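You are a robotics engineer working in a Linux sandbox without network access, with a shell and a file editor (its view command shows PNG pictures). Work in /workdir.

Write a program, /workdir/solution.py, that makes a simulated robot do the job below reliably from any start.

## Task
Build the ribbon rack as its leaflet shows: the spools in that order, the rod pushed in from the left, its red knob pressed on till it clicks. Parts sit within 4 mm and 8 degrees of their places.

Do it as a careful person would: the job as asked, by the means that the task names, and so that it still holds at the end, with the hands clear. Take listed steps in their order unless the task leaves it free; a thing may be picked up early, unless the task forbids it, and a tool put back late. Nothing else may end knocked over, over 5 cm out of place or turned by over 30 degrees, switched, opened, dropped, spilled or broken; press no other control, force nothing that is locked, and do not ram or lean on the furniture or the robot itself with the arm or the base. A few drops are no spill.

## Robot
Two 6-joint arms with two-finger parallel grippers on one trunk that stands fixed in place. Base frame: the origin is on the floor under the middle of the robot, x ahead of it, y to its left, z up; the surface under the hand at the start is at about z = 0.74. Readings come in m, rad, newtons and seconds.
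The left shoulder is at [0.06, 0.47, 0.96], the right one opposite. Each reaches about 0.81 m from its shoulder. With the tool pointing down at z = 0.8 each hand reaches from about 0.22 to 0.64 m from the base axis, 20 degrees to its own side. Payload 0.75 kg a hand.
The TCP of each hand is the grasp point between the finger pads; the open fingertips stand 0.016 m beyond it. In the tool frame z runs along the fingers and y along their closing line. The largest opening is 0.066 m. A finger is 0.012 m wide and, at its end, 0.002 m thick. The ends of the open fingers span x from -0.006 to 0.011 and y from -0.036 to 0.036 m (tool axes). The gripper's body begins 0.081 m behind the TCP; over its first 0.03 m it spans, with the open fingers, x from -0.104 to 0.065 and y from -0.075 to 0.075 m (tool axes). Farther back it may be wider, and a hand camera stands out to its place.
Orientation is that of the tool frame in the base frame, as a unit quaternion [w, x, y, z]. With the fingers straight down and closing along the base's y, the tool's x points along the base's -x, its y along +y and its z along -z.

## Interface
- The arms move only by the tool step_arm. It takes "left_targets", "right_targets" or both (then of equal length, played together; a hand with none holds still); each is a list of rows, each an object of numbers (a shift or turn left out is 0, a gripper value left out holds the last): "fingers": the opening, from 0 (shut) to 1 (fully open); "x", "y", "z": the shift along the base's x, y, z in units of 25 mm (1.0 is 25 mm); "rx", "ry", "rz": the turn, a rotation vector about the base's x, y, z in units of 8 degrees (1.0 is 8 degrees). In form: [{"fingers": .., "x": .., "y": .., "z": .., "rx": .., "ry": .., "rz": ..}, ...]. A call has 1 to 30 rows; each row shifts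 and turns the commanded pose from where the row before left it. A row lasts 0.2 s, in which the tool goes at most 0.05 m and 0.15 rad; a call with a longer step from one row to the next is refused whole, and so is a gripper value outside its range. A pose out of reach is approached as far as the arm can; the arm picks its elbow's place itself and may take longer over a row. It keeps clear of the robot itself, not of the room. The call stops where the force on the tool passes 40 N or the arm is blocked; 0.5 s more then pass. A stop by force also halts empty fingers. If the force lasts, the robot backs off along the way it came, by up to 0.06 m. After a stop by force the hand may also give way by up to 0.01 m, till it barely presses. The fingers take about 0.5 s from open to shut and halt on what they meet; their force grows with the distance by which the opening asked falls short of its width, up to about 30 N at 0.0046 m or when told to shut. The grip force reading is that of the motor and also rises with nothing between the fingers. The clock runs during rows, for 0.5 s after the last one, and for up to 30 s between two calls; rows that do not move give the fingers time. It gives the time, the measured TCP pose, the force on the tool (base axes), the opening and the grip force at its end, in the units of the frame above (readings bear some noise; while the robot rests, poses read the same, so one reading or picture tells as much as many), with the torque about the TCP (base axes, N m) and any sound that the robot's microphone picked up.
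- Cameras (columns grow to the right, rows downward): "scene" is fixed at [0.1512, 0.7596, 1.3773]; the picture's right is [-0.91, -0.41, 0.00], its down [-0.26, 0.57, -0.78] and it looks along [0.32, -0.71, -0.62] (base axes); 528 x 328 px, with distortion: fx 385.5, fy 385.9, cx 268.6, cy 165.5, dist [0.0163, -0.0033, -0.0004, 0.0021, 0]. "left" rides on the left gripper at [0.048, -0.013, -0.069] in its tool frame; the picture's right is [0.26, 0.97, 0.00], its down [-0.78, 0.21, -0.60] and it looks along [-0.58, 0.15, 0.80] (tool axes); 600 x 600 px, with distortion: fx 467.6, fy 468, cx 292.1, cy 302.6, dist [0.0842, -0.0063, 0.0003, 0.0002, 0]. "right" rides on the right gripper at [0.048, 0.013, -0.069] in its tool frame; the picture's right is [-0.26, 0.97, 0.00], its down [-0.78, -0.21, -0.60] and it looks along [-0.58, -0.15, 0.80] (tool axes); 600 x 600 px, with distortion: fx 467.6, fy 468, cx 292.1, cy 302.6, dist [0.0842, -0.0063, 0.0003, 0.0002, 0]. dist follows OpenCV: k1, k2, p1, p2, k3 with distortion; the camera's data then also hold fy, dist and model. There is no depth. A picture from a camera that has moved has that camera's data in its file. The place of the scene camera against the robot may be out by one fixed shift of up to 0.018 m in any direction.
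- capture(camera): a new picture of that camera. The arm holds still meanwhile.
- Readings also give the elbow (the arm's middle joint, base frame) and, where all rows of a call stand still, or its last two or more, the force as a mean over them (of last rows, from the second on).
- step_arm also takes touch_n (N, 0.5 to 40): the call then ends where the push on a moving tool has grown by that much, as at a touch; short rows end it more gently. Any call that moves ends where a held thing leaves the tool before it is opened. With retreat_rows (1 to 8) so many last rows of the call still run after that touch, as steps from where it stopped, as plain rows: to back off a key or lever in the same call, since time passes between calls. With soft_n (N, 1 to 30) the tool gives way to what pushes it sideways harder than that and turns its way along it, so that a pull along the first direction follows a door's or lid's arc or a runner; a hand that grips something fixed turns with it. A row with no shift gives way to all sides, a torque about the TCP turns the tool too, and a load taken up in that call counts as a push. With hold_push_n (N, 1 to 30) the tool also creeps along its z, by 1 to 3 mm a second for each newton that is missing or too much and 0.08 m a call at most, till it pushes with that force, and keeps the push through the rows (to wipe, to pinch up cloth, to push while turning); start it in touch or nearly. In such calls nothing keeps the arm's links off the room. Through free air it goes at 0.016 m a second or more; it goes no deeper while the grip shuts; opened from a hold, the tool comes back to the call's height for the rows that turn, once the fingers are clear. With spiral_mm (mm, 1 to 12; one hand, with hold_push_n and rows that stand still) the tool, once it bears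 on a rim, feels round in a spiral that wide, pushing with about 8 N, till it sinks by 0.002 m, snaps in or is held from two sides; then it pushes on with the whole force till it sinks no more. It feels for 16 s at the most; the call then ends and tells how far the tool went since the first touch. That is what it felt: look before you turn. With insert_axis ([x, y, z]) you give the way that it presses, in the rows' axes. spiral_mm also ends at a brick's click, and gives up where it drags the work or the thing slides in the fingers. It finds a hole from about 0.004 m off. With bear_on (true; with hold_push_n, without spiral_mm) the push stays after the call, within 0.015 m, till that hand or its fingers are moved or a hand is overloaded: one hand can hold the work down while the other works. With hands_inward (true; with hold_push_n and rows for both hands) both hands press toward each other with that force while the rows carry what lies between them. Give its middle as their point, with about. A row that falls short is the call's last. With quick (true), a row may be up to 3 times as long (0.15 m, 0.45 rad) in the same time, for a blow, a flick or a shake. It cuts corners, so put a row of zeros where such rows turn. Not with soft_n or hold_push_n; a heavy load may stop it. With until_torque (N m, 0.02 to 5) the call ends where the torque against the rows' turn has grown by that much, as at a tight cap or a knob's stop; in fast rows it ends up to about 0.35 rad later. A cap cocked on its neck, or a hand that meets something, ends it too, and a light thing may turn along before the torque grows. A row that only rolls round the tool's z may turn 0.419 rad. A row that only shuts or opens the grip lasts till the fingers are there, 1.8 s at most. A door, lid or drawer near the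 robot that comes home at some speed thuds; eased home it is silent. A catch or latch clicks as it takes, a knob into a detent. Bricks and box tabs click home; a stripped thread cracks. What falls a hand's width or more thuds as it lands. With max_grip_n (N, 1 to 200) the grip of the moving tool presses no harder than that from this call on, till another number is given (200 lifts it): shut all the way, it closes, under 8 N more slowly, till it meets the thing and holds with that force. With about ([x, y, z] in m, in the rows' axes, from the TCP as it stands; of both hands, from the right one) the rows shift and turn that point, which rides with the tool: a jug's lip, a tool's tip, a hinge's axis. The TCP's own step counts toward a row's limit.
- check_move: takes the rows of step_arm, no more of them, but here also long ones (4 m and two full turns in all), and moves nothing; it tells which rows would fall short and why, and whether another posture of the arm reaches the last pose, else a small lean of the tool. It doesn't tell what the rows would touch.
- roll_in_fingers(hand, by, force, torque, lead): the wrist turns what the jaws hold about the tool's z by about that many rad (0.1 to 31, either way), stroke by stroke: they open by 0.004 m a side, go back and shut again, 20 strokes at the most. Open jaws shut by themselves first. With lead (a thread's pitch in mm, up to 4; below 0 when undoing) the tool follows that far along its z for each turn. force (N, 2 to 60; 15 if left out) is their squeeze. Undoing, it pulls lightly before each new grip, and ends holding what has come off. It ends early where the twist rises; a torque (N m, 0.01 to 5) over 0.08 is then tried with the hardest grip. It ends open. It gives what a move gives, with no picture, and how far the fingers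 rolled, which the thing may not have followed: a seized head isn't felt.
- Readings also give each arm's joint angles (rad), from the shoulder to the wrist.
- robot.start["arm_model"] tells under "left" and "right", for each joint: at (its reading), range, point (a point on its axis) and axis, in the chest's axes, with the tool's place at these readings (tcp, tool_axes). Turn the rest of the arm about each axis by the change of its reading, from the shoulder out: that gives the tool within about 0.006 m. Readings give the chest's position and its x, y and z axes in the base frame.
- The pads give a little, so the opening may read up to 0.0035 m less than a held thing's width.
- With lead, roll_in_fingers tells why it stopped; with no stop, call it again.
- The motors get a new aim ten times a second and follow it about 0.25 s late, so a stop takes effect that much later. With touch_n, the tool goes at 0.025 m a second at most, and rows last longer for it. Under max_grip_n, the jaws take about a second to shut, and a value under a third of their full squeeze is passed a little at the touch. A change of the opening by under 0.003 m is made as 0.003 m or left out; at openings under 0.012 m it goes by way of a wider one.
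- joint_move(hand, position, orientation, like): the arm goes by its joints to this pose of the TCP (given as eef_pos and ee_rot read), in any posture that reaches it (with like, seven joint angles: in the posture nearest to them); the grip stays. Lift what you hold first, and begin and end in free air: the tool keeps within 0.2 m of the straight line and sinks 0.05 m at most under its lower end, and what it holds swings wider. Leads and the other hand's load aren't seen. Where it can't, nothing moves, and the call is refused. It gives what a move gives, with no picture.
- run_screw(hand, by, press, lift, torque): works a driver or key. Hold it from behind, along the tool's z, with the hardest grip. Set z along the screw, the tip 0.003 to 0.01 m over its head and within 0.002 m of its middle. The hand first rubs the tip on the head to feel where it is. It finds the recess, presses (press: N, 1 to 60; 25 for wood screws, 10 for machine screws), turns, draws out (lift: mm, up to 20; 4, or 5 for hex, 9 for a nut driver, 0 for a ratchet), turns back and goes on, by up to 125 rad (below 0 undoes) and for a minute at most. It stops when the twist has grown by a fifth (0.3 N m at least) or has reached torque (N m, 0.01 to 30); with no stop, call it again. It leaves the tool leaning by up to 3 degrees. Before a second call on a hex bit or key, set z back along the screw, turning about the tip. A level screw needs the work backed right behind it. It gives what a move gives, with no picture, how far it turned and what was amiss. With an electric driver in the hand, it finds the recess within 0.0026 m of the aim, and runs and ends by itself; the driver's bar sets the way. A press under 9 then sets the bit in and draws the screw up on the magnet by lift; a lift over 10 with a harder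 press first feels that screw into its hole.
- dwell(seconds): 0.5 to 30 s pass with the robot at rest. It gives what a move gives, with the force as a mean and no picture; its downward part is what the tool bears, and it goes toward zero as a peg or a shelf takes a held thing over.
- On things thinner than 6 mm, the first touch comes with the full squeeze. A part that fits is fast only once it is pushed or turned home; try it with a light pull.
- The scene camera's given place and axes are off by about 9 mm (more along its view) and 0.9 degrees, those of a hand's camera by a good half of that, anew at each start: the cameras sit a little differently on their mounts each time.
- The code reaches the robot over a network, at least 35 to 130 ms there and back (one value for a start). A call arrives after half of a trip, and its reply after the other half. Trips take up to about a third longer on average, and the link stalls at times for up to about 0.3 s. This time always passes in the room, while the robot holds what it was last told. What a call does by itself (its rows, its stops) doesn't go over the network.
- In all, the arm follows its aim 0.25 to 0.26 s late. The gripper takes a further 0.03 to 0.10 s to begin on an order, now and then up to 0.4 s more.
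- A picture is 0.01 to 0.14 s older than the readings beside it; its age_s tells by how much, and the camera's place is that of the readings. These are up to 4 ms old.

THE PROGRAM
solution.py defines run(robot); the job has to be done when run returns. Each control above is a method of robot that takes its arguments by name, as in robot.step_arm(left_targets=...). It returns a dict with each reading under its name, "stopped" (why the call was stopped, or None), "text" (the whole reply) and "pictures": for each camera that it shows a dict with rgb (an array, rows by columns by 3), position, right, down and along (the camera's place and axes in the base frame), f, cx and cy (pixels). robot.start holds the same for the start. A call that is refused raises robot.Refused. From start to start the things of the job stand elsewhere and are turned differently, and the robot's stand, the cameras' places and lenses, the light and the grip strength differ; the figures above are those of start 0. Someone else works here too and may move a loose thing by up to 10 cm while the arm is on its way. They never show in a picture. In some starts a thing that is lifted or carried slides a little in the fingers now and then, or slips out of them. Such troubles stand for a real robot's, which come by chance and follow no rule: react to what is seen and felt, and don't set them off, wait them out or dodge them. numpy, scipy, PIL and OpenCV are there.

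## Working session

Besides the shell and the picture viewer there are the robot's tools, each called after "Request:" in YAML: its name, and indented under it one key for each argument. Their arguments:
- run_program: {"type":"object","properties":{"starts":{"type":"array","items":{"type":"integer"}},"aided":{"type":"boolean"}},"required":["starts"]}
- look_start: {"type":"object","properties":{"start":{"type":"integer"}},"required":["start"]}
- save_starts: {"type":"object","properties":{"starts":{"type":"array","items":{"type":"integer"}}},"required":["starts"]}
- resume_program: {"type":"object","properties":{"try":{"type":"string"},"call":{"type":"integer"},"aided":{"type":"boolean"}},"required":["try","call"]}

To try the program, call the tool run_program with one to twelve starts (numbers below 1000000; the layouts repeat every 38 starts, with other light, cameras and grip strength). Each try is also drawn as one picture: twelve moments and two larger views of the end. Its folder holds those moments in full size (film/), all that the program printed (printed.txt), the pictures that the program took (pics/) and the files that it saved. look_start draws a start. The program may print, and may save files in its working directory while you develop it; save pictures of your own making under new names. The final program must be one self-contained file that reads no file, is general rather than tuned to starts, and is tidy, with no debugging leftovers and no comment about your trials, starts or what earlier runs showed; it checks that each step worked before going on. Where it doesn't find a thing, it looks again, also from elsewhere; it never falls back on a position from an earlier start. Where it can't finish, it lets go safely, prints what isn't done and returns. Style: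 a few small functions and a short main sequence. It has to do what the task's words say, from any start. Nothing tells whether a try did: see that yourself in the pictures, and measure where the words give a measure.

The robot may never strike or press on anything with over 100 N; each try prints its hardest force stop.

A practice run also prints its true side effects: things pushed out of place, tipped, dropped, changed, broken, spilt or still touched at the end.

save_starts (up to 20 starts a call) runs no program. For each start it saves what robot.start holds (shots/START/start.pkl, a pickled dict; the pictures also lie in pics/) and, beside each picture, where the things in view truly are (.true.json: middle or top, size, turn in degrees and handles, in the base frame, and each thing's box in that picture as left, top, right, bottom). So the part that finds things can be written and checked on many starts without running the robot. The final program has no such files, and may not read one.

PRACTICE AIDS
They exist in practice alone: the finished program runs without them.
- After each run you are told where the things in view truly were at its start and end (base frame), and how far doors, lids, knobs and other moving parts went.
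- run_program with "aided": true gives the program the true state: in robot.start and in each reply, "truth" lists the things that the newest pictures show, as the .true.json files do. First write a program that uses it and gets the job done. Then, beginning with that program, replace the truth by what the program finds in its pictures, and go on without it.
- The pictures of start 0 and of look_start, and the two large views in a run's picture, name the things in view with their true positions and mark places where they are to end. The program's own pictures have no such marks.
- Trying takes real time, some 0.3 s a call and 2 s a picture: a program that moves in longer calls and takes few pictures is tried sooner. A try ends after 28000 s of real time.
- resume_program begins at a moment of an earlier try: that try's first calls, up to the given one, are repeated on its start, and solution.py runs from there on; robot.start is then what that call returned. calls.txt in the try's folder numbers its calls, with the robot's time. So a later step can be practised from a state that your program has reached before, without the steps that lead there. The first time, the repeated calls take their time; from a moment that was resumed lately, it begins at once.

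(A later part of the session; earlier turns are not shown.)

View /workdir/tmp/a.png

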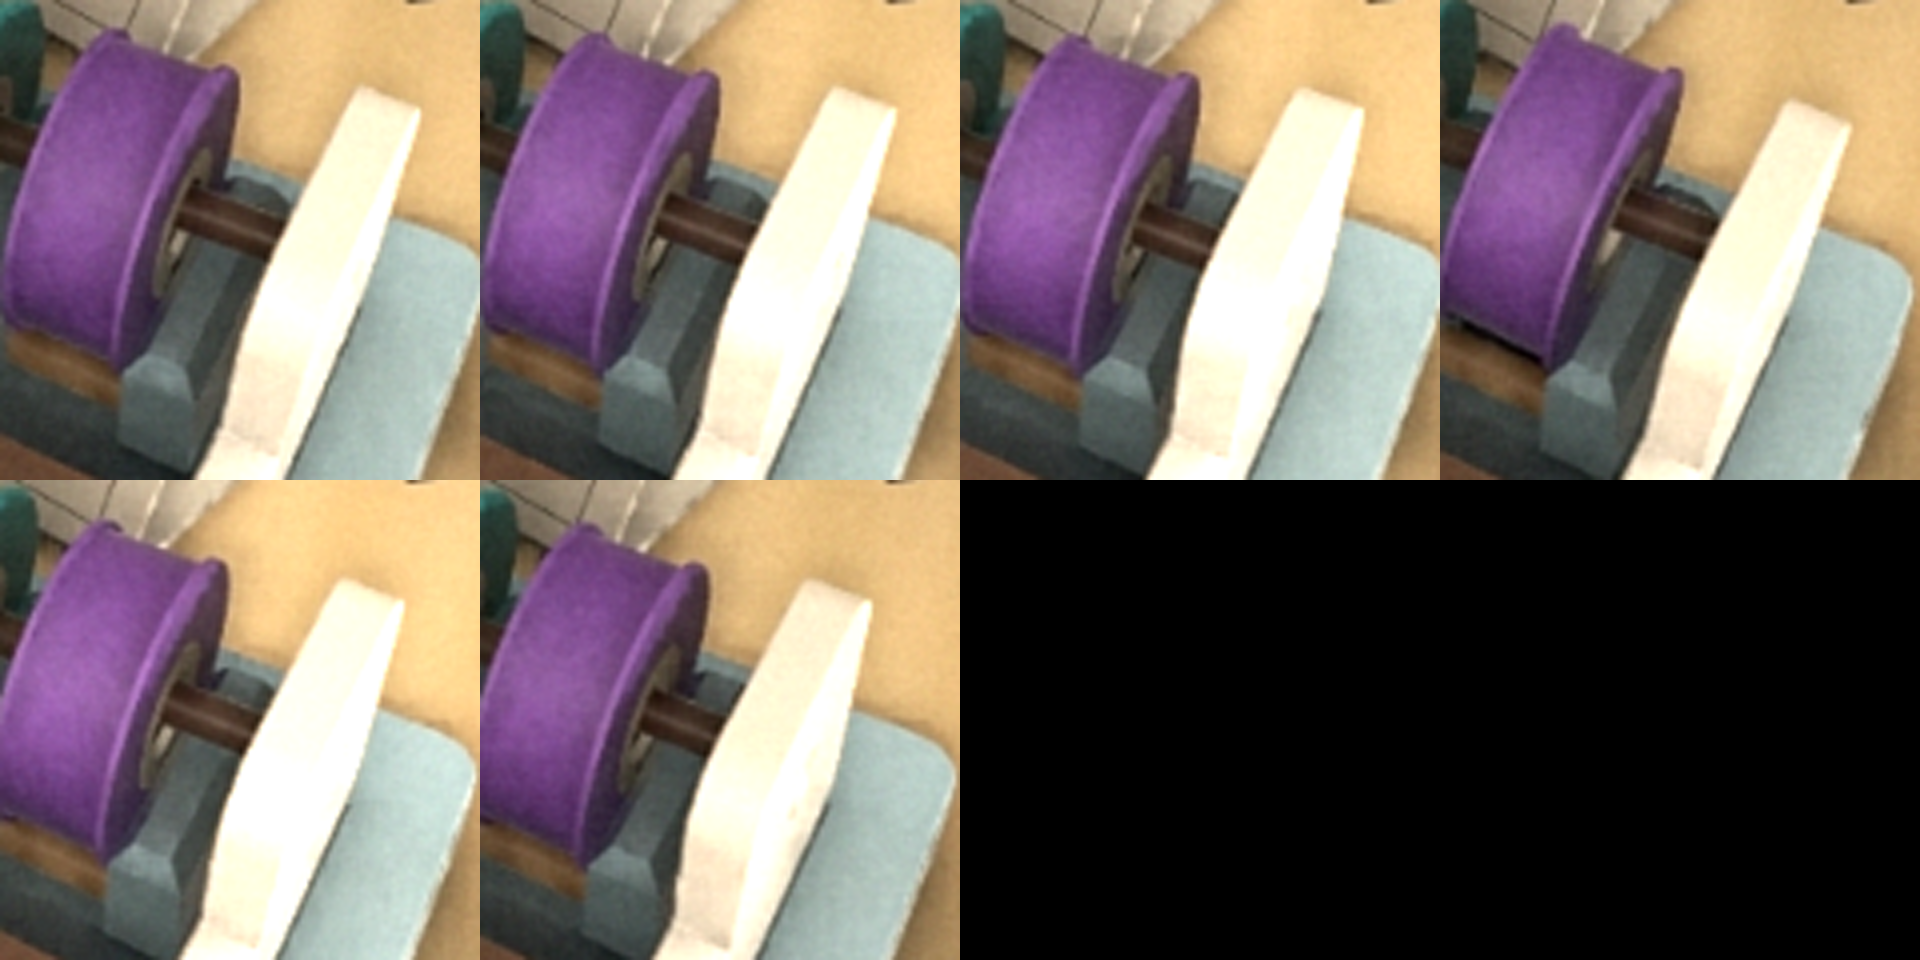

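```bash
cd /workdir; wc -l src/*.py; cat src/g_plan.py src/h_act.py
```

```text
  208 src/a_geometry.py
   92 src/b_kinds.py
  202 src/c_vision.py
   67 src/d_belief.py
  230 src/e_arm.py
  310 src/f_bench.py
  124 src/g_plan.py
  251 src/h_act.py
  100 src/i_main.py
 1584 total


# ---------------------------------------------------------------- choosing arm, grip and where to set down

PLAY = 8 * MM            # how much wider than a part the fingers open round it
FINGERS = np.r_[finger_shape(0).corners, finger_shape(0).points[::9]]
BODY = MM * np.array(box(np.linspace(-104, 65, 5), np.linspace(-75, 75, 5), [-81]) + box((-104, 65), (-75, 75), [-111])
                     + box((30, 72), (-35, 0, 35), [-55]))


def cells(points):
    index = np.clip(np.rint((points[..., :2] - GRID[0, 0]) / CELL).astype(int), 0, np.array(GRID.shape[:2]) - 1)
    return index[..., 0], index[..., 1]


def widened(image, mm):
    size = 2 * round(mm * MM / CELL) + 1
    return cv2.dilate(np.float32(image), cv2.getStructuringElement(cv2.MORPH_ELLIPSE, (size, size)))


class Relief:
    """The heights of all that a hand must keep off while it handles a part."""

    def __init__(self, bench, part, more=()):
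        self.known = self.heights(bench.obstacles(part) + list(more))
        explained = widened(np.maximum(self.known, self.heights([(part.kind.shape, part.pose)])) > TABLE + MM, 35)
        strange = widened(-widened(bench.bare + explained > 0, 3), 6) == 0
        self.known[GRID[..., 0] < 0.181] = 0.85    # the robot's own platform
        self.wary = np.maximum(widened(self.known, 5), strange * (TABLE + 0.085))
        self.free = widened((self.known > TABLE + MM) | (widened(bench.bare, 3) == 0), 15) == 0

    @staticmethod
    def heights(things):
        heights = np.full(GRID.shape[:2], TABLE, np.float32)
        solids = [carry(T, solid) for shape, T in things for solid in shape.solids]
        for corners in sorted(solids, key=lambda corners: corners[:, 2].max()):
            paint(heights, [(corners[:, :2] - GRID[0, 0])[:, ::-1] / CELL], corners[:, 2].max())
        return heights

    def effort(self, arm, kind, places, allowed=True):
        """The cost of each of a kind's grips on a part at each of some places; infinite if it cannot be taken."""
        cost = np.full((len(places), len(kind.grips)), np.inf)
        usable = np.flatnonzero(allowed & ((places[0] @ kind.grips)[:, 2, 2] < -np.cos(52 * DEG)))
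        T = places[:, None] @ kind.grips[usable]
        tilt, lean = np.arcsin(-T[..., 2, 0]) / DEG, np.arcsin(T[..., 2, 1]) / DEG
        value = arm.strain(T) + ((tilt - kind.tilt) / 25) ** 2 + (lean / 15) ** 2 + 1.5 * (kind.widths[usable] > 0.04)
        able = np.nonzero(np.isfinite(value))
        apart = (kind.widths[usable][able[1], None, None] + PLAY) / 2 * np.sign(FINGERS) * (0, 1, 0)
        points = np.concatenate([carry(T[able], FINGERS + apart), carry(T[able], BODY)], 1)
        touches, nears = ((points[..., 2] < heights[cells(points)]).any(1) for heights in (self.known, self.wary))
        value[able] += np.where(touches, np.inf, 2.0 * nears)
        cost[:, usable] = value
        return cost

    def spots(self, kind):
        """Poses between the arms in which a part can be set down."""
        x, y, yaw = np.mgrid[250:480:30, -160:260:30, 0:360:15].reshape(3, -1)
        poses = pose(np.c_[x, y, 0 * x] * MM) @ turn('z', yaw) @ kind.rests[0]
        return poses[self.free[cells(carry(poses, kind.shape.points[::8]))].all(1)]


class Leg:
    """One arm's carrying of a part: to a spot on the table, or into the rack if there is no spot."""

    def __init__(self, cost, bench, part, arm, take, leave, spot=None):
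        self.cost, self.base, self.part, self.arm, self.take, self.spot = cost, bench.base, part, arm, take, spot
        self.twin = part.kind.grips[leave] @ inv(part.kind.grips[take])

    def goal(self):
        return self.base.pose @ self.part.place if self.spot is None else self.spot

    def tool(self, x=0, y=0, z=0):
        """The tool's pose that brings the part to an offset from its goal, turned whichever way suits the grip."""
        return self.goal() @ shift(x, y, z) @ self.twin @ inv(self.part.local)

    def miss(self):
        """How far the part is off its goal, in mm along the goal's axes."""
        return between(self.goal(), self.part.pose)[:3] / MM


def shut_off(bench, part):
    """Whether the hands might not get at a part where it lies, once the parts before it are in the rack."""
    built = [(other.kind.shape, bench.base.pose @ other.place) for other in bench.parts[:bench.parts.index(part)]]
    relief = Relief(bench, part, built)
    places = pose(MM * np.array(box((-3, 3), (-3, 3), [0]))) @ part.pose
    return np.isinf([relief.effort(arm, part.kind, places) for arm in bench.arms]).all((0, 2)).any()


def plan(bench, part, its_turn=True):
    """The next leg of the easiest way to get a part into the rack; before its turn, that ends on the table."""
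    kind, relief, goal = part.kind, Relief(bench, part), bench.base.pose @ part.place
    take, fit, legs = {}, {}, []
    for arm in bench.arms:
        take[arm] = relief.effort(arm, kind, part.pose[None])[0]
        fit[arm] = relief.effort(arm, kind, goal[None], kind.final & (arm.side in kind.fitters))[0]
        fit[arm] += arm.strain(goal @ shift(*kind.entry) @ kind.grips) / 2
        costs = take[arm][:, None] + kind.unlike + fit[arm] + (0 if its_turn else np.inf)
        legs.append(Leg(costs.min(), bench, part, arm, *np.unravel_index(costs.argmin(), costs.shape)))
    spots = relief.spots(kind) if min(leg.cost for leg in legs) > 4 else []
    if len(spots):
        onward = np.inf
        for arm in bench.arms:
            finish = (kind.unlike + fit[arm]).min(1)
            onward = np.minimum(onward, (relief.effort(arm, kind, spots, np.isfinite(finish)) + finish).min(1))
        for arm in bench.arms:
            fetch = take[arm][:, None] + kind.unlike
            costs = fetch.min(0) + relief.effort(arm, kind, spots, np.isfinite(fetch.min(0))) + onward[:, None] + 3
            spot, leave = np.unravel_index(costs.argmin(), costs.shape)
            legs.append(Leg(costs.min(), bench, part, arm, fetch[:, leave].argmin(), leave, spots[spot]))
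    leg = min(legs, key=lambda leg: leg.cost)
    if leg.cost == np.inf:
        raise Trouble(f'no hand can get at the {part.name}')
    return leg


def plan_rest(bench, arm):
    """The leg that lays an arm's load on the table again."""
    part, relief = arm.load, Relief(bench, arm.load)
    spots = relief.spots(part.kind)
    costs = relief.effort(arm, part.kind, spots, part.kind.unlike[arm.hold] == 0) if len(spots) else np.array(np.inf)
    if costs.min() == np.inf:
        raise Trouble(f'there is no room to lay the {part.name} down')
    spot, leave = np.unravel_index(costs.argmin(), costs.shape)
    return Leg(costs.min(), bench, part, arm, arm.hold, leave, spots[spot])


# ---------------------------------------------------------------- handling

def follow_rack(bench, arm, view):
    """Updates the rack's pose from a view; tells whether any of it was seen where it is believed to be."""
    base, seen = bench.base, False
    for part in [part for part in bench.known() if base in (part, part.parent)]:
        part.stir(*((0.7, 0.3) if part is base else (0.2, 0.3)))
        seen |= bench.observe(arm, view, part, loose=None if seen else base).match > 0
    return seen


def sight(bench, arm, part, mm, degrees):
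    """Takes a picture to check and refine where a resting part is."""
    view = arm.look()
    bench.note_bare(arm, view)
    follow_rack(bench, arm, view)
    part.stir(mm, degrees)
    if not bench.observe(arm, view, part, 0.35, loose=part).match:
        raise Trouble(f'the {part.name} is not where it was expected')


def sight_load(bench, part):
    """Checks how a part sits in the hand: first with the other hand's camera, if that watches, then with its own.

    Tells whether the part and whether the rack showed.
    """
    part.stir(1, 1.5)
    load = rack = False
    for arm in [arm for arm in bench.active() if not arm.load] + [part.parent]:
        view = arm.look()
        rack |= follow_rack(bench, arm, view)
        load |= bench.observe(arm, view, part, 0.45, loose=None if load else part).match > 0
    return load, rack


def grasp(bench, arm, part, index):
    """Closes a hand on a part, guided by two pictures on the way."""
    grip, width = part.kind.grips[index], part.kind.widths[index]
    arm.travel(part.pose @ grip @ shift(z=-75))
    sight(bench, arm, part, 5, 5)
    arm.glide(part.pose @ grip @ shift(z=-34), opening=width + PLAY)
    sight(bench, arm, part, 1, 1)
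    arm.feed(part.pose @ grip, -arm.pose[:3, 2])
    if between(arm.pose, part.pose @ grip)[2] > 6 * MM:
        raise Trouble(f'the fingers did not get round the {part.name}')
    arm.grip(0)
    print('   gripped', arm.opening, (between(part.pose @ grip, arm.pose) * ([1e3] * 3 + [57.3] * 3)).round(1))
    if not -0.004 < arm.opening - width < 0.002:
        raise Trouble(f'the {part.name} was not gripped')
    part.attach(arm)
    part.loosen(doubt(part.local, PAD, (0.5, 2, 0.7), (2, 1, 2)))
    part.tie(arm, inv(grip), doubt(part.local, PAD, (20, 0.3, 20), (1.5, 20, 1)))
    arm.load, arm.hold, part.handled, part.fell = part, index, True, None


def withdraw(arm):
    """Eases off, opens the fingers a little and draws them back."""
    arm.load = None
    arm.glide(arm.pose)
    arm.grip(arm.opening + PLAY)
    arm.glide(arm.pose @ shift(z=-30), speed=6)
    arm.glide(arm.pose @ shift(z=-45), opening=WIDEST)


def leave(bench, part):
    """Lets go of a part that is in its place in the rack."""
    arm = part.parent
    part.reset(bench.base, part.place, doubt(part.place, part.place, 0.7, 0.3))
    part.stir(0.7, 1.5)
    withdraw(arm)


def set_down(bench, leg):
    """Lowers the load onto the table."""
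    arm, part = leg.arm, leg.part
    arm.travel(leg.tool(z=30))
    sight_load(bench, part)
    arm.glide(leg.tool(z=6))
    arm.glide(leg.tool(z=-2), speed=4, touching=True)
    print('   down', leg.miss().round(1))
    part.suppose(leg.spot, 3, 3)
    withdraw(arm)
    sight(bench, arm, part, 1, 1)


def pick_up(bench, leg):
    """Takes a part and lifts it; out of the rack, it is drawn the way that it went in."""
    arm, part, entry = leg.arm, leg.part, leg.part.kind.entry
    print('   leg', part.name, leg.arm.side, round(leg.cost, 1), leg.spot is not None)
    way = bench.base.pose[:3, :3] @ (entry + 12 * unit(entry)) if part.parent else (0, 0, 30)
    bench.use(arm)
    grasp(bench, arm, part, leg.take)
    arm.glide(shift(*way) @ arm.pose, speed=8)


def fetch(bench, part):
    """Takes a part with the hand that is to fit it, by way of the table if that hand cannot reach it."""
    for _ in range(3):
        leg = plan(bench, part)
        pick_up(bench, leg)
        if leg.spot is None:
            return leg
        set_down(bench, leg)
    raise Trouble(f'the {part.name} could not be passed to the hand that fits it')


def fetch_early(bench):
    """Brings to the front the parts that the growing rack would shut off."""
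    for part in bench.parts:
        if part.local is not None and shut_off(bench, part):
            bench.locate(part)
            if shut_off(bench, part):
                leg = plan(bench, part, its_turn=False)
                pick_up(bench, leg)
                set_down(bench, leg)


def watch(bench, leg, y=0):
    """Turns the idle hand's camera on the load's way, y mm left of its place."""
    arm = bench.right if leg.arm is bench.left else bench.left
    point = (leg.goal() @ shift(y=y, z=15))[:3, 3]
    arm.travel(arm.vantage(point, 0.34, -50 * arm.sign, tilt=15, shun=leg.arm.pose))


def approach(bench, leg, aside=0, watched=0):
    """Carries the load till it hovers over its place, or so many mm left of it. A moved rack is looked for."""
    for _ in range(3):
        bench.use(leg.arm)
        leg.arm.travel(leg.arm.raised(leg.tool(y=aside)))
        watch(bench, leg, watched)
        load, rack = sight_load(bench, leg.part)
        if not load or leg.arm.strain(leg.tool()) == np.inf:
            raise Trouble(f'the {leg.part.name} has slipped in the fingers')
        if rack:
            return
        bench.locate(bench.base)
    raise Trouble('the rack is not where it was expected')


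# ---------------------------------------------------------------- fitting

def put(bench, leg):
    """Lowers a plate, the bar or a spool into its place. Once inside it is not drawn out, lest it lift the rack."""
    arm, part, rim = leg.arm, leg.part, leg.part.kind.entry[2]
    approach(bench, leg)
    for _ in range(5):
        arm.glide(leg.tool(z=rim + 14), speed=10)
        sight_load(bench, part)
        for _ in range(2):
            arm.feed(leg.tool(z=-2), leg.goal()[:3, 2], rim + 2, part.local)
            sight_load(bench, part)
            height = part.height_over(leg.goal())
            print('   down', leg.miss().round(1), round(height, 1))
            if not 3 < height < rim - 4:
                break
        if height < rim - 4:
            return leave(bench, part)
        print('on rim', part.name, leg.miss().round(1))
    arm.glide(leg.tool(z=rim + 14), speed=10)
    raise Trouble(f'the {part.name} does not go into its place')


def advance(bench, leg, out):
    """Pushes the rod on through one hole, till its head is so many mm out. A tip that catches shoves the rack."""
    for rise in (0.5, -1, 2):
        leg.arm.glide(leg.tool(y=out, z=rise), speed=5)
        bench.base.stir(2, 0.5)
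        sight_load(bench, leg.part)
        print('   out', out, leg.miss().round(1), _err(bench.base))
        if leg.miss()[1] < out + 6:
            return
        print('rod caught', out, leg.miss().round(1))
        leg.arm.glide(leg.tool(y=out + 20), speed=5)
    raise Trouble('the rod catches on its way')


def thread(bench, leg):
    """Pushes the rod in from the left, hole by hole, while the other hand's camera watches."""
    arm, rod, entry = leg.arm, leg.part, ROD.entry[1]
    approach(bench, leg, entry + 32, watched=40)
    for gap, rise in [(32, 10), (18, 0)]:
        arm.glide(leg.tool(y=entry + gap, z=rise))
        sight_load(bench, rod)
    arm.feed(leg.tool(y=entry - 4, z=0.5), leg.goal()[:3, 1], 6, rod.local @ shift(y=-201))
    print('   entry', (between(leg.goal(), rod.pose @ shift(y=-201)) * ([1e3] * 3 + [57.3] * 3)).round(1))
    try:
        for out in (180, 154):
            advance(bench, leg, out)
        watch(bench, leg, -80)
        for out in (118, 82, 46, 10, -1):
            advance(bench, leg, out)
    except Trouble:
        arm.glide(leg.tool(y=entry + 15), speed=6)
        raise
    leave(bench, rod)


def squeeze(bench, starts, force):
    """Both hands press toward each other along the rod with a force; gives how much nearer they have come."""
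    def closed():
        return (starts[0] - starts[1] - bench.left.pose + bench.right.pose)[:3, 3] @ way

    way = bench.base.pose[:3, 1]
    rows = [arm.rows([arm.joints(pose(-arm.sign * way * closed() / 2) @ start) + arm.give(-arm.sign * way * force)])
            for arm, start in zip(bench.arms, starts)]
    left, right = (some + [{}] * (max(map(len, rows)) - len(some)) for some in rows)
    reply = bench.robot.step_arm(left_targets=left, right_targets=right)
    for arm in bench.arms:
        arm.take_in(reply, touching=True)
    print('   squeeze', force, [((a.pose - s)[:3, 3] * 1e3).round(1) for a, s in zip(bench.arms, starts)], round(closed() * 1e3, 1), reply.get('heard'))
    if reply['stopped']:
        raise Trouble(f'the arms stopped: {reply["stopped"]}')
    return closed()


def click(bench):
    """Presses harder step by step till the knob is heard to click, then tries it with a light pull."""
    starts = [arm.pose for arm in bench.arms]
    for force in range(2, 21, 2):
        squeeze(bench, starts, force)
        if 'snap' in bench.right.heard or 'click' in bench.right.heard:
            eased_off, pulled, _ = (squeeze(bench, starts, force) for force in (0, -3, 0))
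            return eased_off - pulled < 3 * MM
    squeeze(bench, starts, 0)
    return False


def press(bench, leg):
    """Presses the knob onto the rod's tip while the left hand holds the rod's head."""
    arm, knob, rod, entry = leg.arm, leg.part, bench.parts[-2], KNOB.entry[1]
    approach(bench, leg, entry - 35)
    arm.glide(leg.tool(y=entry - 35, z=8))
    grasp(bench, bench.left, rod, Relief(bench, rod).effort(bench.left, ROD, rod.pose[None], ROD.final).argmin())
    try:
        for ahead, rise in [(0, 0.8), (0, 0.8), (1.5, 1.5), (-1.5, 1.5), (0, -1)]:
            arm.glide(leg.tool(y=entry - 15), speed=6)
            sight_load(bench, knob)
            arm.heard = ''
            arm.feed(leg.tool(ahead, -3, rise), -leg.goal()[:3, 1], -entry - 3, knob.local)
            print('   on', leg.miss().round(1))
            if leg.miss()[1] > entry + 1.5 and click(bench):
                return leave(bench, knob)
            print('no click')
        raise Trouble('the knob does not click')
    except Trouble:
        arm.glide(leg.tool(y=entry - 15), speed=6)
        raise
    finally:
        leave(bench, rod)
```

```bash
cd /workdir; cat src/i_main.py src/e_arm.py
```

```text
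# ---------------------------------------------------------------- the job

def rack_views(bench):
    """Pictures of the rack: from where the hands are, then from other sides."""
    for arm in bench.active():
        yield arm, arm.look()
    for arm, aside, heading in [(None, 0, 0), (bench.left, 0.05, -60), (bench.right, -0.05, 60), (None, 0, -30)]:
        point = bench.base.middle() + (0, aside, 0)
        arm = arm or bench.nearer(point)
        yield arm, bench.peer(arm, point, 0.27, heading)


def verify(bench):
    """Looks at the rack till its newest part has been seen in its place, and no other out of it."""
    base, doubtful, seen = bench.base, bench.fitted(), set()
    base.stir(2, 1)
    for arm, view in rack_views(bench):
        base.stir(0.7, 0.3)
        fit = bench.observe(arm, view, base, loose=base)
        if not fit.match:
            if fit.share > 0.3:
                bench.locate(base)
            continue
        for part in doubtful:
            part.stir(1, 1.5)
            fit = bench.observe(arm, view, part, loose=part)
            if fit.match:
                seen.add(part)
                print('   lies', part.name, (between(base.pose @ part.place, part.pose) * ([1e3] * 3 + [57.3] * 3)).round(1))
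            if fit.match or fit.share > 0.5:
                part.seated = bool(fit.match) and part.lies_at(base.pose @ part.place)
        doubtful = [part for part in doubtful if not part.seated]
        if not doubtful:
            return
    for part in doubtful:
        print(f'The {part.name} was not seen in its place.')
        if part not in seen and not pinned(bench, part):
            part.fall()


def recover(bench):
    """After a failed step, lays down what a hand still holds and draws the fingers back."""
    for arm in bench.arms:
        with suppress(Trouble):
            arm.send([{}])
            if arm.load and arm.opening > arm.load.kind.widths[arm.hold] - 4 * MM:
                bench.use(arm)
                set_down(bench, plan_rest(bench, arm))
        with suppress(Trouble):
            if arm.load:
                arm.load.fall()
            if arm.opening < WIDEST - 5 * MM:
                withdraw(arm)


def pinned(bench, part):
    """Whether a part is in the rack and cannot be taken out again."""
    pins = {PLATE: (BAR, ROD), BAR: (), SPOOL: (ROD,), ROD: (KNOB,), KNOB: (KNOB,)}[part.kind]
    return part.parent is bench.base and any(other.kind in pins for other in bench.fitted())


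def build_in(bench, part):
    """Finds, fetches and fits a part, unless it has fallen into its place."""
    if part.parent is None:
        bench.locate(part)
        if part.kind is not KNOB and part.lies_at(bench.base.pose @ part.place):
            return part.attach(bench.base)
    {ROD: thread, KNOB: press}.get(part.kind, put)(bench, fetch(bench, part))


def next_part(bench, early):
    """Looks over the work so far and gives the first part that is still to be fitted, if there is one."""
    if bench.base.local is None:
        bench.survey()
    if bench.fitted():
        verify(bench)
    elif early:
        fetch_early(bench)
    return next((part for part in bench.parts if not (part.seated or pinned(bench, part))), None)


def run(robot):
    bench, tried = Bench(robot), []
    for count in range(len(STEPS) + 12):
        try:
            part = next_part(bench, early=count < 4)
            if part is None or tried.count(part) == 6:
                break
            tried.append(part)
            build_in(bench, part)
        except (Trouble, robot.Refused) as trouble:
            print('Trouble:', trouble)
            recover(bench)
    for arm in bench.arms:
        with suppress(Trouble):
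            arm.park(aside=0.2)
    missing = [part.name for part in bench.parts if not part.seated]
    print('Not seen in place: ' + ', '.join(missing) if missing else 'The rack is built.')


# ---------------------------------------------------------------- arms

UPPER_ARM, FOREARM, HAND, BEND = 0.3059, 0.3, 0.1997, 0.1958
SPAN = 0.595             # the farthest that the wrist is sent from the shoulder
STIFFNESS = np.array([80, 200, 200, 55, 60, 15])    # of the joints, in N m / rad
WIDEST = 0.066
HAND_SHAPE = hand_shape()
CLEAR = TABLE + 0.105    # all things on the table are lower than this


def upright(x, y, z, yaw=0, tilt=0):
    """A tool pose with the fingers down; a tilt swings their tips away from the camera."""
    return pose(np.stack(np.broadcast_arrays(x, y, z), -1)) @ turn('z', yaw) @ turn('y', 180 - np.asarray(tilt))


def camera_pose(picture):
    axes = Rotation.from_matrix(np.c_[picture['right'], picture['down'], picture['along']])
    return pose(np.array(picture['position']), axes.as_matrix())


def eased(rows):
    """Shares of the way after each row, starting and ending gently."""
    count = int(np.ceil(rows + min(3, 3 * np.sqrt(rows))))
    middles = np.arange(max(1, count)) + 0.5
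    speeds = np.minimum(1, np.minimum(middles, middles[::-1]) / 3)
    return np.cumsum(speeds) / speeds.sum()


class Arm(Frame):
    """The true pose of a hand. Its unknowns are the errors of the joint readings."""

    def __init__(self, robot, belief, side):
        super().__init__(belief)
        self.robot, self.side, self.sign = robot, side, 1 if side == 'left' else -1
        self.shoulder = np.array([0.06, 0.47 * self.sign, 0.96])
        self.errors, self.sense = np.zeros(6), np.zeros(6)
        self.load, self.hold, self.parked, self.gauged, self.heard = None, None, False, False, ''
        self.angles = self.inverse(self.reading(robot.start))
        self.aim, self.opening = self.angles + self.lag(self.angles), robot.start[side + '_opening']
        self.mount = inv(self.forward(self.angles)[0]) @ camera_pose(robot.start['pictures'][side])
        self.camera = Frame(belief, self, self.mount)
        self.loosen(np.diag(np.array([1.5, 1.5, 1.5, 3, 2.5, 2]) * DEG) ** 2)
        self.camera.loosen(doubt(self.mount, self.mount, 5, 0.5))

    def forward(self, angles):
        """The tool's pose at these joint angles, and its slopes in the tool's axes."""
        waist = spin('z', angles[0])
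        forearm = waist @ spin('y', angles[1] + angles[2])
        rolled = forearm @ spin('z', angles[3])
        tool = rolled @ spin('y', angles[4]) @ spin('z', angles[5])
        elbow = self.shoulder + UPPER_ARM * (waist @ spin('y', angles[1] + BEND))[:, 2]
        wrist = elbow + FOREARM * forearm[:, 2]
        tip = wrist + HAND * tool[:, 2]
        axes = np.array([waist[:, 2], waist[:, 1], waist[:, 1], forearm[:, 2], rolled[:, 1], tool[:, 2]])
        levers = tip - [self.shoulder, self.shoulder, elbow, wrist, wrist, wrist]
        return pose(tip, tool), np.c_[np.cross(axes, levers) @ tool, axes @ tool].T

    def wrist(self, T):
        return T[..., :3, 3] - HAND * T[..., :3, 2] - self.shoulder

    def inverse(self, T, span=UPPER_ARM + FOREARM):
        x, y, z = np.moveaxis(self.wrist(T), -1, 0)
        square = np.minimum(x * x + y * y + z * z, span ** 2)
        elbow = np.arccos(np.clip((square - UPPER_ARM ** 2 - FOREARM ** 2) / (2 * UPPER_ARM * FOREARM), -1, 1))
        waist = np.arctan2(y, x)
        upper = np.arctan2(np.hypot(x, y), z) - np.arctan2(FOREARM * np.sin(elbow), UPPER_ARM + FOREARM * np.cos(elbow))
        R = spin('y', -upper - elbow) @ spin('z', -waist) @ T[..., :3, :3]
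        return np.stack([waist, upper - BEND, elbow + BEND, np.arctan2(R[..., 1, 2], R[..., 0, 2]),
                         np.arccos(np.clip(R[..., 2, 2], -1, 1)), np.arctan2(R[..., 2, 1], -R[..., 2, 0])], -1)

    def joints(self, T):
        """The joints' readings at which the tool truly is at T."""
        return self.inverse(T, SPAN) - self.errors

    def strain(self, T):
        """How awkward tool poses are for this arm; infinite where it cannot take them."""
        angles, span = np.abs(self.inverse(T) - self.errors), norm(self.wrist(T), axis=-1)
        able = ((span < 0.59) & (span > 0.16) & (angles[..., 3] < 2) & (angles[..., 5] < 2.9)
                & (angles[..., 4] > 0.3) & (angles[..., 4] < 2.1))
        return np.where(able, (np.maximum(0, span - 0.56) / 0.025) ** 2 + (angles[..., 5] / 2.9) ** 6
                        + (np.maximum(0, 0.6 - angles[..., 4]) / 0.25) ** 2, np.inf)

    @property
    def pose(self):
        return self.forward(self.angles + self.errors)[0]

    def slopes(self):
        return self.forward(self.angles + self.errors)[1] @ super().slopes()

    def correct(self, step):
        self.errors += step

    def reading(self, reply):
        rotation = Rotation.from_quat(np.roll(reply[self.side + '_ee_rot'], -1)).as_matrix()
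        return pose(np.array(reply[self.side + '_eef_pos']), rotation)

    def note(self, T):
        """Takes in a reading of the tool's pose. The joints' errors drift as the arm moves."""
        angles = self.inverse(T)
        self.loosen(np.eye(6) * 4e-6 * norm(angles - self.angles))
        self.angles = angles

    def look(self):
        picture = self.robot.capture(camera=self.side)['pictures'][self.side]
        self.note(camera_pose(picture) @ inv(self.mount))
        return View(picture)

    def lag(self, angles):
        """How far the joints stay behind their aim, by sag and by friction against their last movement."""
        lever = norm(self.wrist(self.forward(angles)[0])[:2])
        return (np.array([0, -46 * lever, -7, 0, 0, 0]) + self.sense * (3.6, 22 * lever, 4, 2, 1.5, 4.7)) / 1000

    def rows(self, path):
        """The rows that lead the joints through a list of angles, allowing for their lag."""
        rows, turned = [], self.angles.copy()
        for angles in path:
            moves = abs(angles - turned) > 0.0015
            self.sense[moves], turned[moves] = np.sign(angles - turned)[moves], angles[moves]
            before, self.aim = self.forward(self.aim)[0], angles + self.lag(angles)
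            after = self.forward(self.aim)[0]
            rotation = Rotation.from_matrix(after[:3, :3] @ before[:3, :3].T).as_rotvec()
            steps = np.r_[(after - before)[:3, 3] / 0.025, rotation / (8 * DEG)]
            count = int(max(norm(steps[:3]) / 1.9, norm(steps[3:]) / 1.03)) + 1
            rows += [dict(zip(('x', 'y', 'z', 'rx', 'ry', 'rz'), (steps / count).tolist())) for _ in range(count)]
        return rows

    def take_in(self, reply, touching):
        """Notes where a move ended. In touch the joints trail their aim by more than the lag, so the aim is kept."""
        self.note(self.reading(reply))
        self.opening, self.heard = reply[self.side + '_opening'], self.heard + str(reply.get('heard') or '')
        if reply['stopped'] or not touching:
            self.aim = self.angles + self.lag(self.angles)

    def send(self, rows, touching=False, opening=None):
        if opening is not None:
            rows[0]['fingers'] = min(1.0, float(opening / WIDEST))
        for first in range(0, len(rows), 30):
            reply = self.robot.step_arm(**{self.side + '_targets': rows[first:first + 30]})
            self.take_in(reply, touching or first + 30 < len(rows))
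            if reply['stopped']:
                raise Trouble(f'the {self.side} arm stopped: {reply["stopped"]}')

    def line(self, T, speed):
        """Joint angles along a straight way to T, at a speed in mm a row."""
        start, step = self.pose, between(self.pose, T)
        shares = eased(max(norm(step[:3]) / (speed * MM), norm(step[3:]) / 0.08))
        return self.joints(start @ twist(shares[:, None] * step))

    def curve(self, start, T):
        """Joint angles along the joints' direct way from some angles to T."""
        change = self.joints(T) - start
        poses = [self.forward(start + share * change)[0] for share in np.linspace(0, 1, 11)]
        rows = 10 * max(max(norm(step[:3]) / 0.034, norm(step[3:]) / 0.115) for step in map(between, poses, poses[1:]))
        return start + eased(rows)[:, None] * change

    def glide(self, T, speed=15, touching=False, opening=None):
        self.send(self.rows(self.line(T, speed)), touching, opening)

    def feed(self, T, side, rim=0, tip=np.eye(4)):
        """Brings the tool to T from one side, in short steps that trim out what the joints' friction leaves over.

        A tip that rides on the tool is kept in line till it is past a rim, so many mm short of its goal; from
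        there on the hole guides it. The feed ends early where the tool is held up.
        """
        trim, gaps, wanted = np.zeros(3), [], None
        while len(gaps) < 36:
            miss = ((self.pose - T) @ tip)[:3, 3] / MM
            gap = miss @ side
            gaps.append(gap)
            astray, guided, behind = miss - gap * side, gap < rim - 3, 0 if wanted is None else gap - wanted
            stalled = len(gaps) > 4 and gaps[-4] - gap < 0.7 and not 0 < rim < gap - 4
            if gap < 1 or stalled and (gap < 2.5 or trim @ side < -4.5):
                break
            trim = np.clip(trim - 0.5 * (behind * side + astray * (not guided)), -6, 6)
            in_line = norm(astray) < 0.8 + 0.03 * len(gaps)
            wanted = max(gap - (5 if guided else 3 if in_line else 2), rim if gap > rim - 1 and not in_line else 0)
            self.send(self.rows([self.joints(shift(*trim + wanted * side) @ T)]), touching=True)
            print('   feed', miss.round(1))

    def give(self, force):
        """How far the joints' aim must lie beyond them for the tool to press with a force."""
        T, slopes = self.forward(self.angles)
        return force @ T[:3, :3] @ slopes[:3] / STIFFNESS

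    def raised(self, T):
        """T, lifted so that the hand and its load clear all things on the table, even if the load sags."""
        load = carry(self.load.local, self.load.kind.shape.corners) if self.load else np.zeros((0, 3))
        points = carry(T, np.r_[load, [(0, 0, 0.02)]])
        lowest = (points[:, 2] - 0.25 * norm(points[:, :2] - T[:2, 3], axis=1)).min()
        return shift(z=max(0, CLEAR - lowest) / MM) @ T

    def travel(self, T):
        """Goes up, across and down to T; empty fingers open on the way."""
        path, above = list(self.line(self.raised(self.pose), 25)), self.raised(T)
        path += list(self.curve(path[-1], above))
        path += list(self.curve(path[-1], T))
        self.parked = False
        self.send(self.rows(path), opening=None if self.load else WIDEST)

    def vantage(self, point, distance, heading=0, tilt=-15, either_way=False, shun=None):
        """A pose from which the camera sees a point, as near to a given heading and tilt as the arm allows.

        It keeps its distance from a hand whose pose is given as shun.
        """
        yaws, tilts, farther = np.meshgrid(np.arange(-135, 136, 15), np.arange(-20, 31, 5), [1, 1.15, 1.3, 1.5])
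        poses = upright(0, 0, 0, yaws, tilts)
        ray = distance * farther[..., None, None] * (0, -0.08, 1)
        poses[..., :3, 3] = point - carry(poses @ self.camera.local, ray)[..., 0, :]
        poses[..., 2, 3] = np.maximum(poses[..., 2, 3], CLEAR + 0.02)
        astray = (yaws - heading + 90) % 180 - 90 if either_way else yaws - heading
        cost = self.strain(poses) + (astray / 25) ** 2 + ((tilts - tilt) / 20) ** 2 + 20 * (farther - 1)
        cost[poses[..., 0, 3] < 0.21] = np.inf
        if shun is not None:
            apart = norm(((poses - shun) @ shift(z=-95))[..., :3, 3], axis=-1)
            cost += (np.maximum(0, 0.235 - apart) / 0.012) ** 2
        if cost.min() == np.inf:
            raise Trouble(f'the {self.side} hand cannot look at {point.round(2)}')
        return self.raised(poses.reshape(-1, 4, 4)[cost.argmin()])

    def park(self, aside=0.46):
        self.travel(upright(0.31, aside * self.sign, 0.99))
        self.parked = True

    def fingers(self):
        return finger_shape(self.opening)

    def grip(self, opening):
        self.send([{}], True, opening)
```

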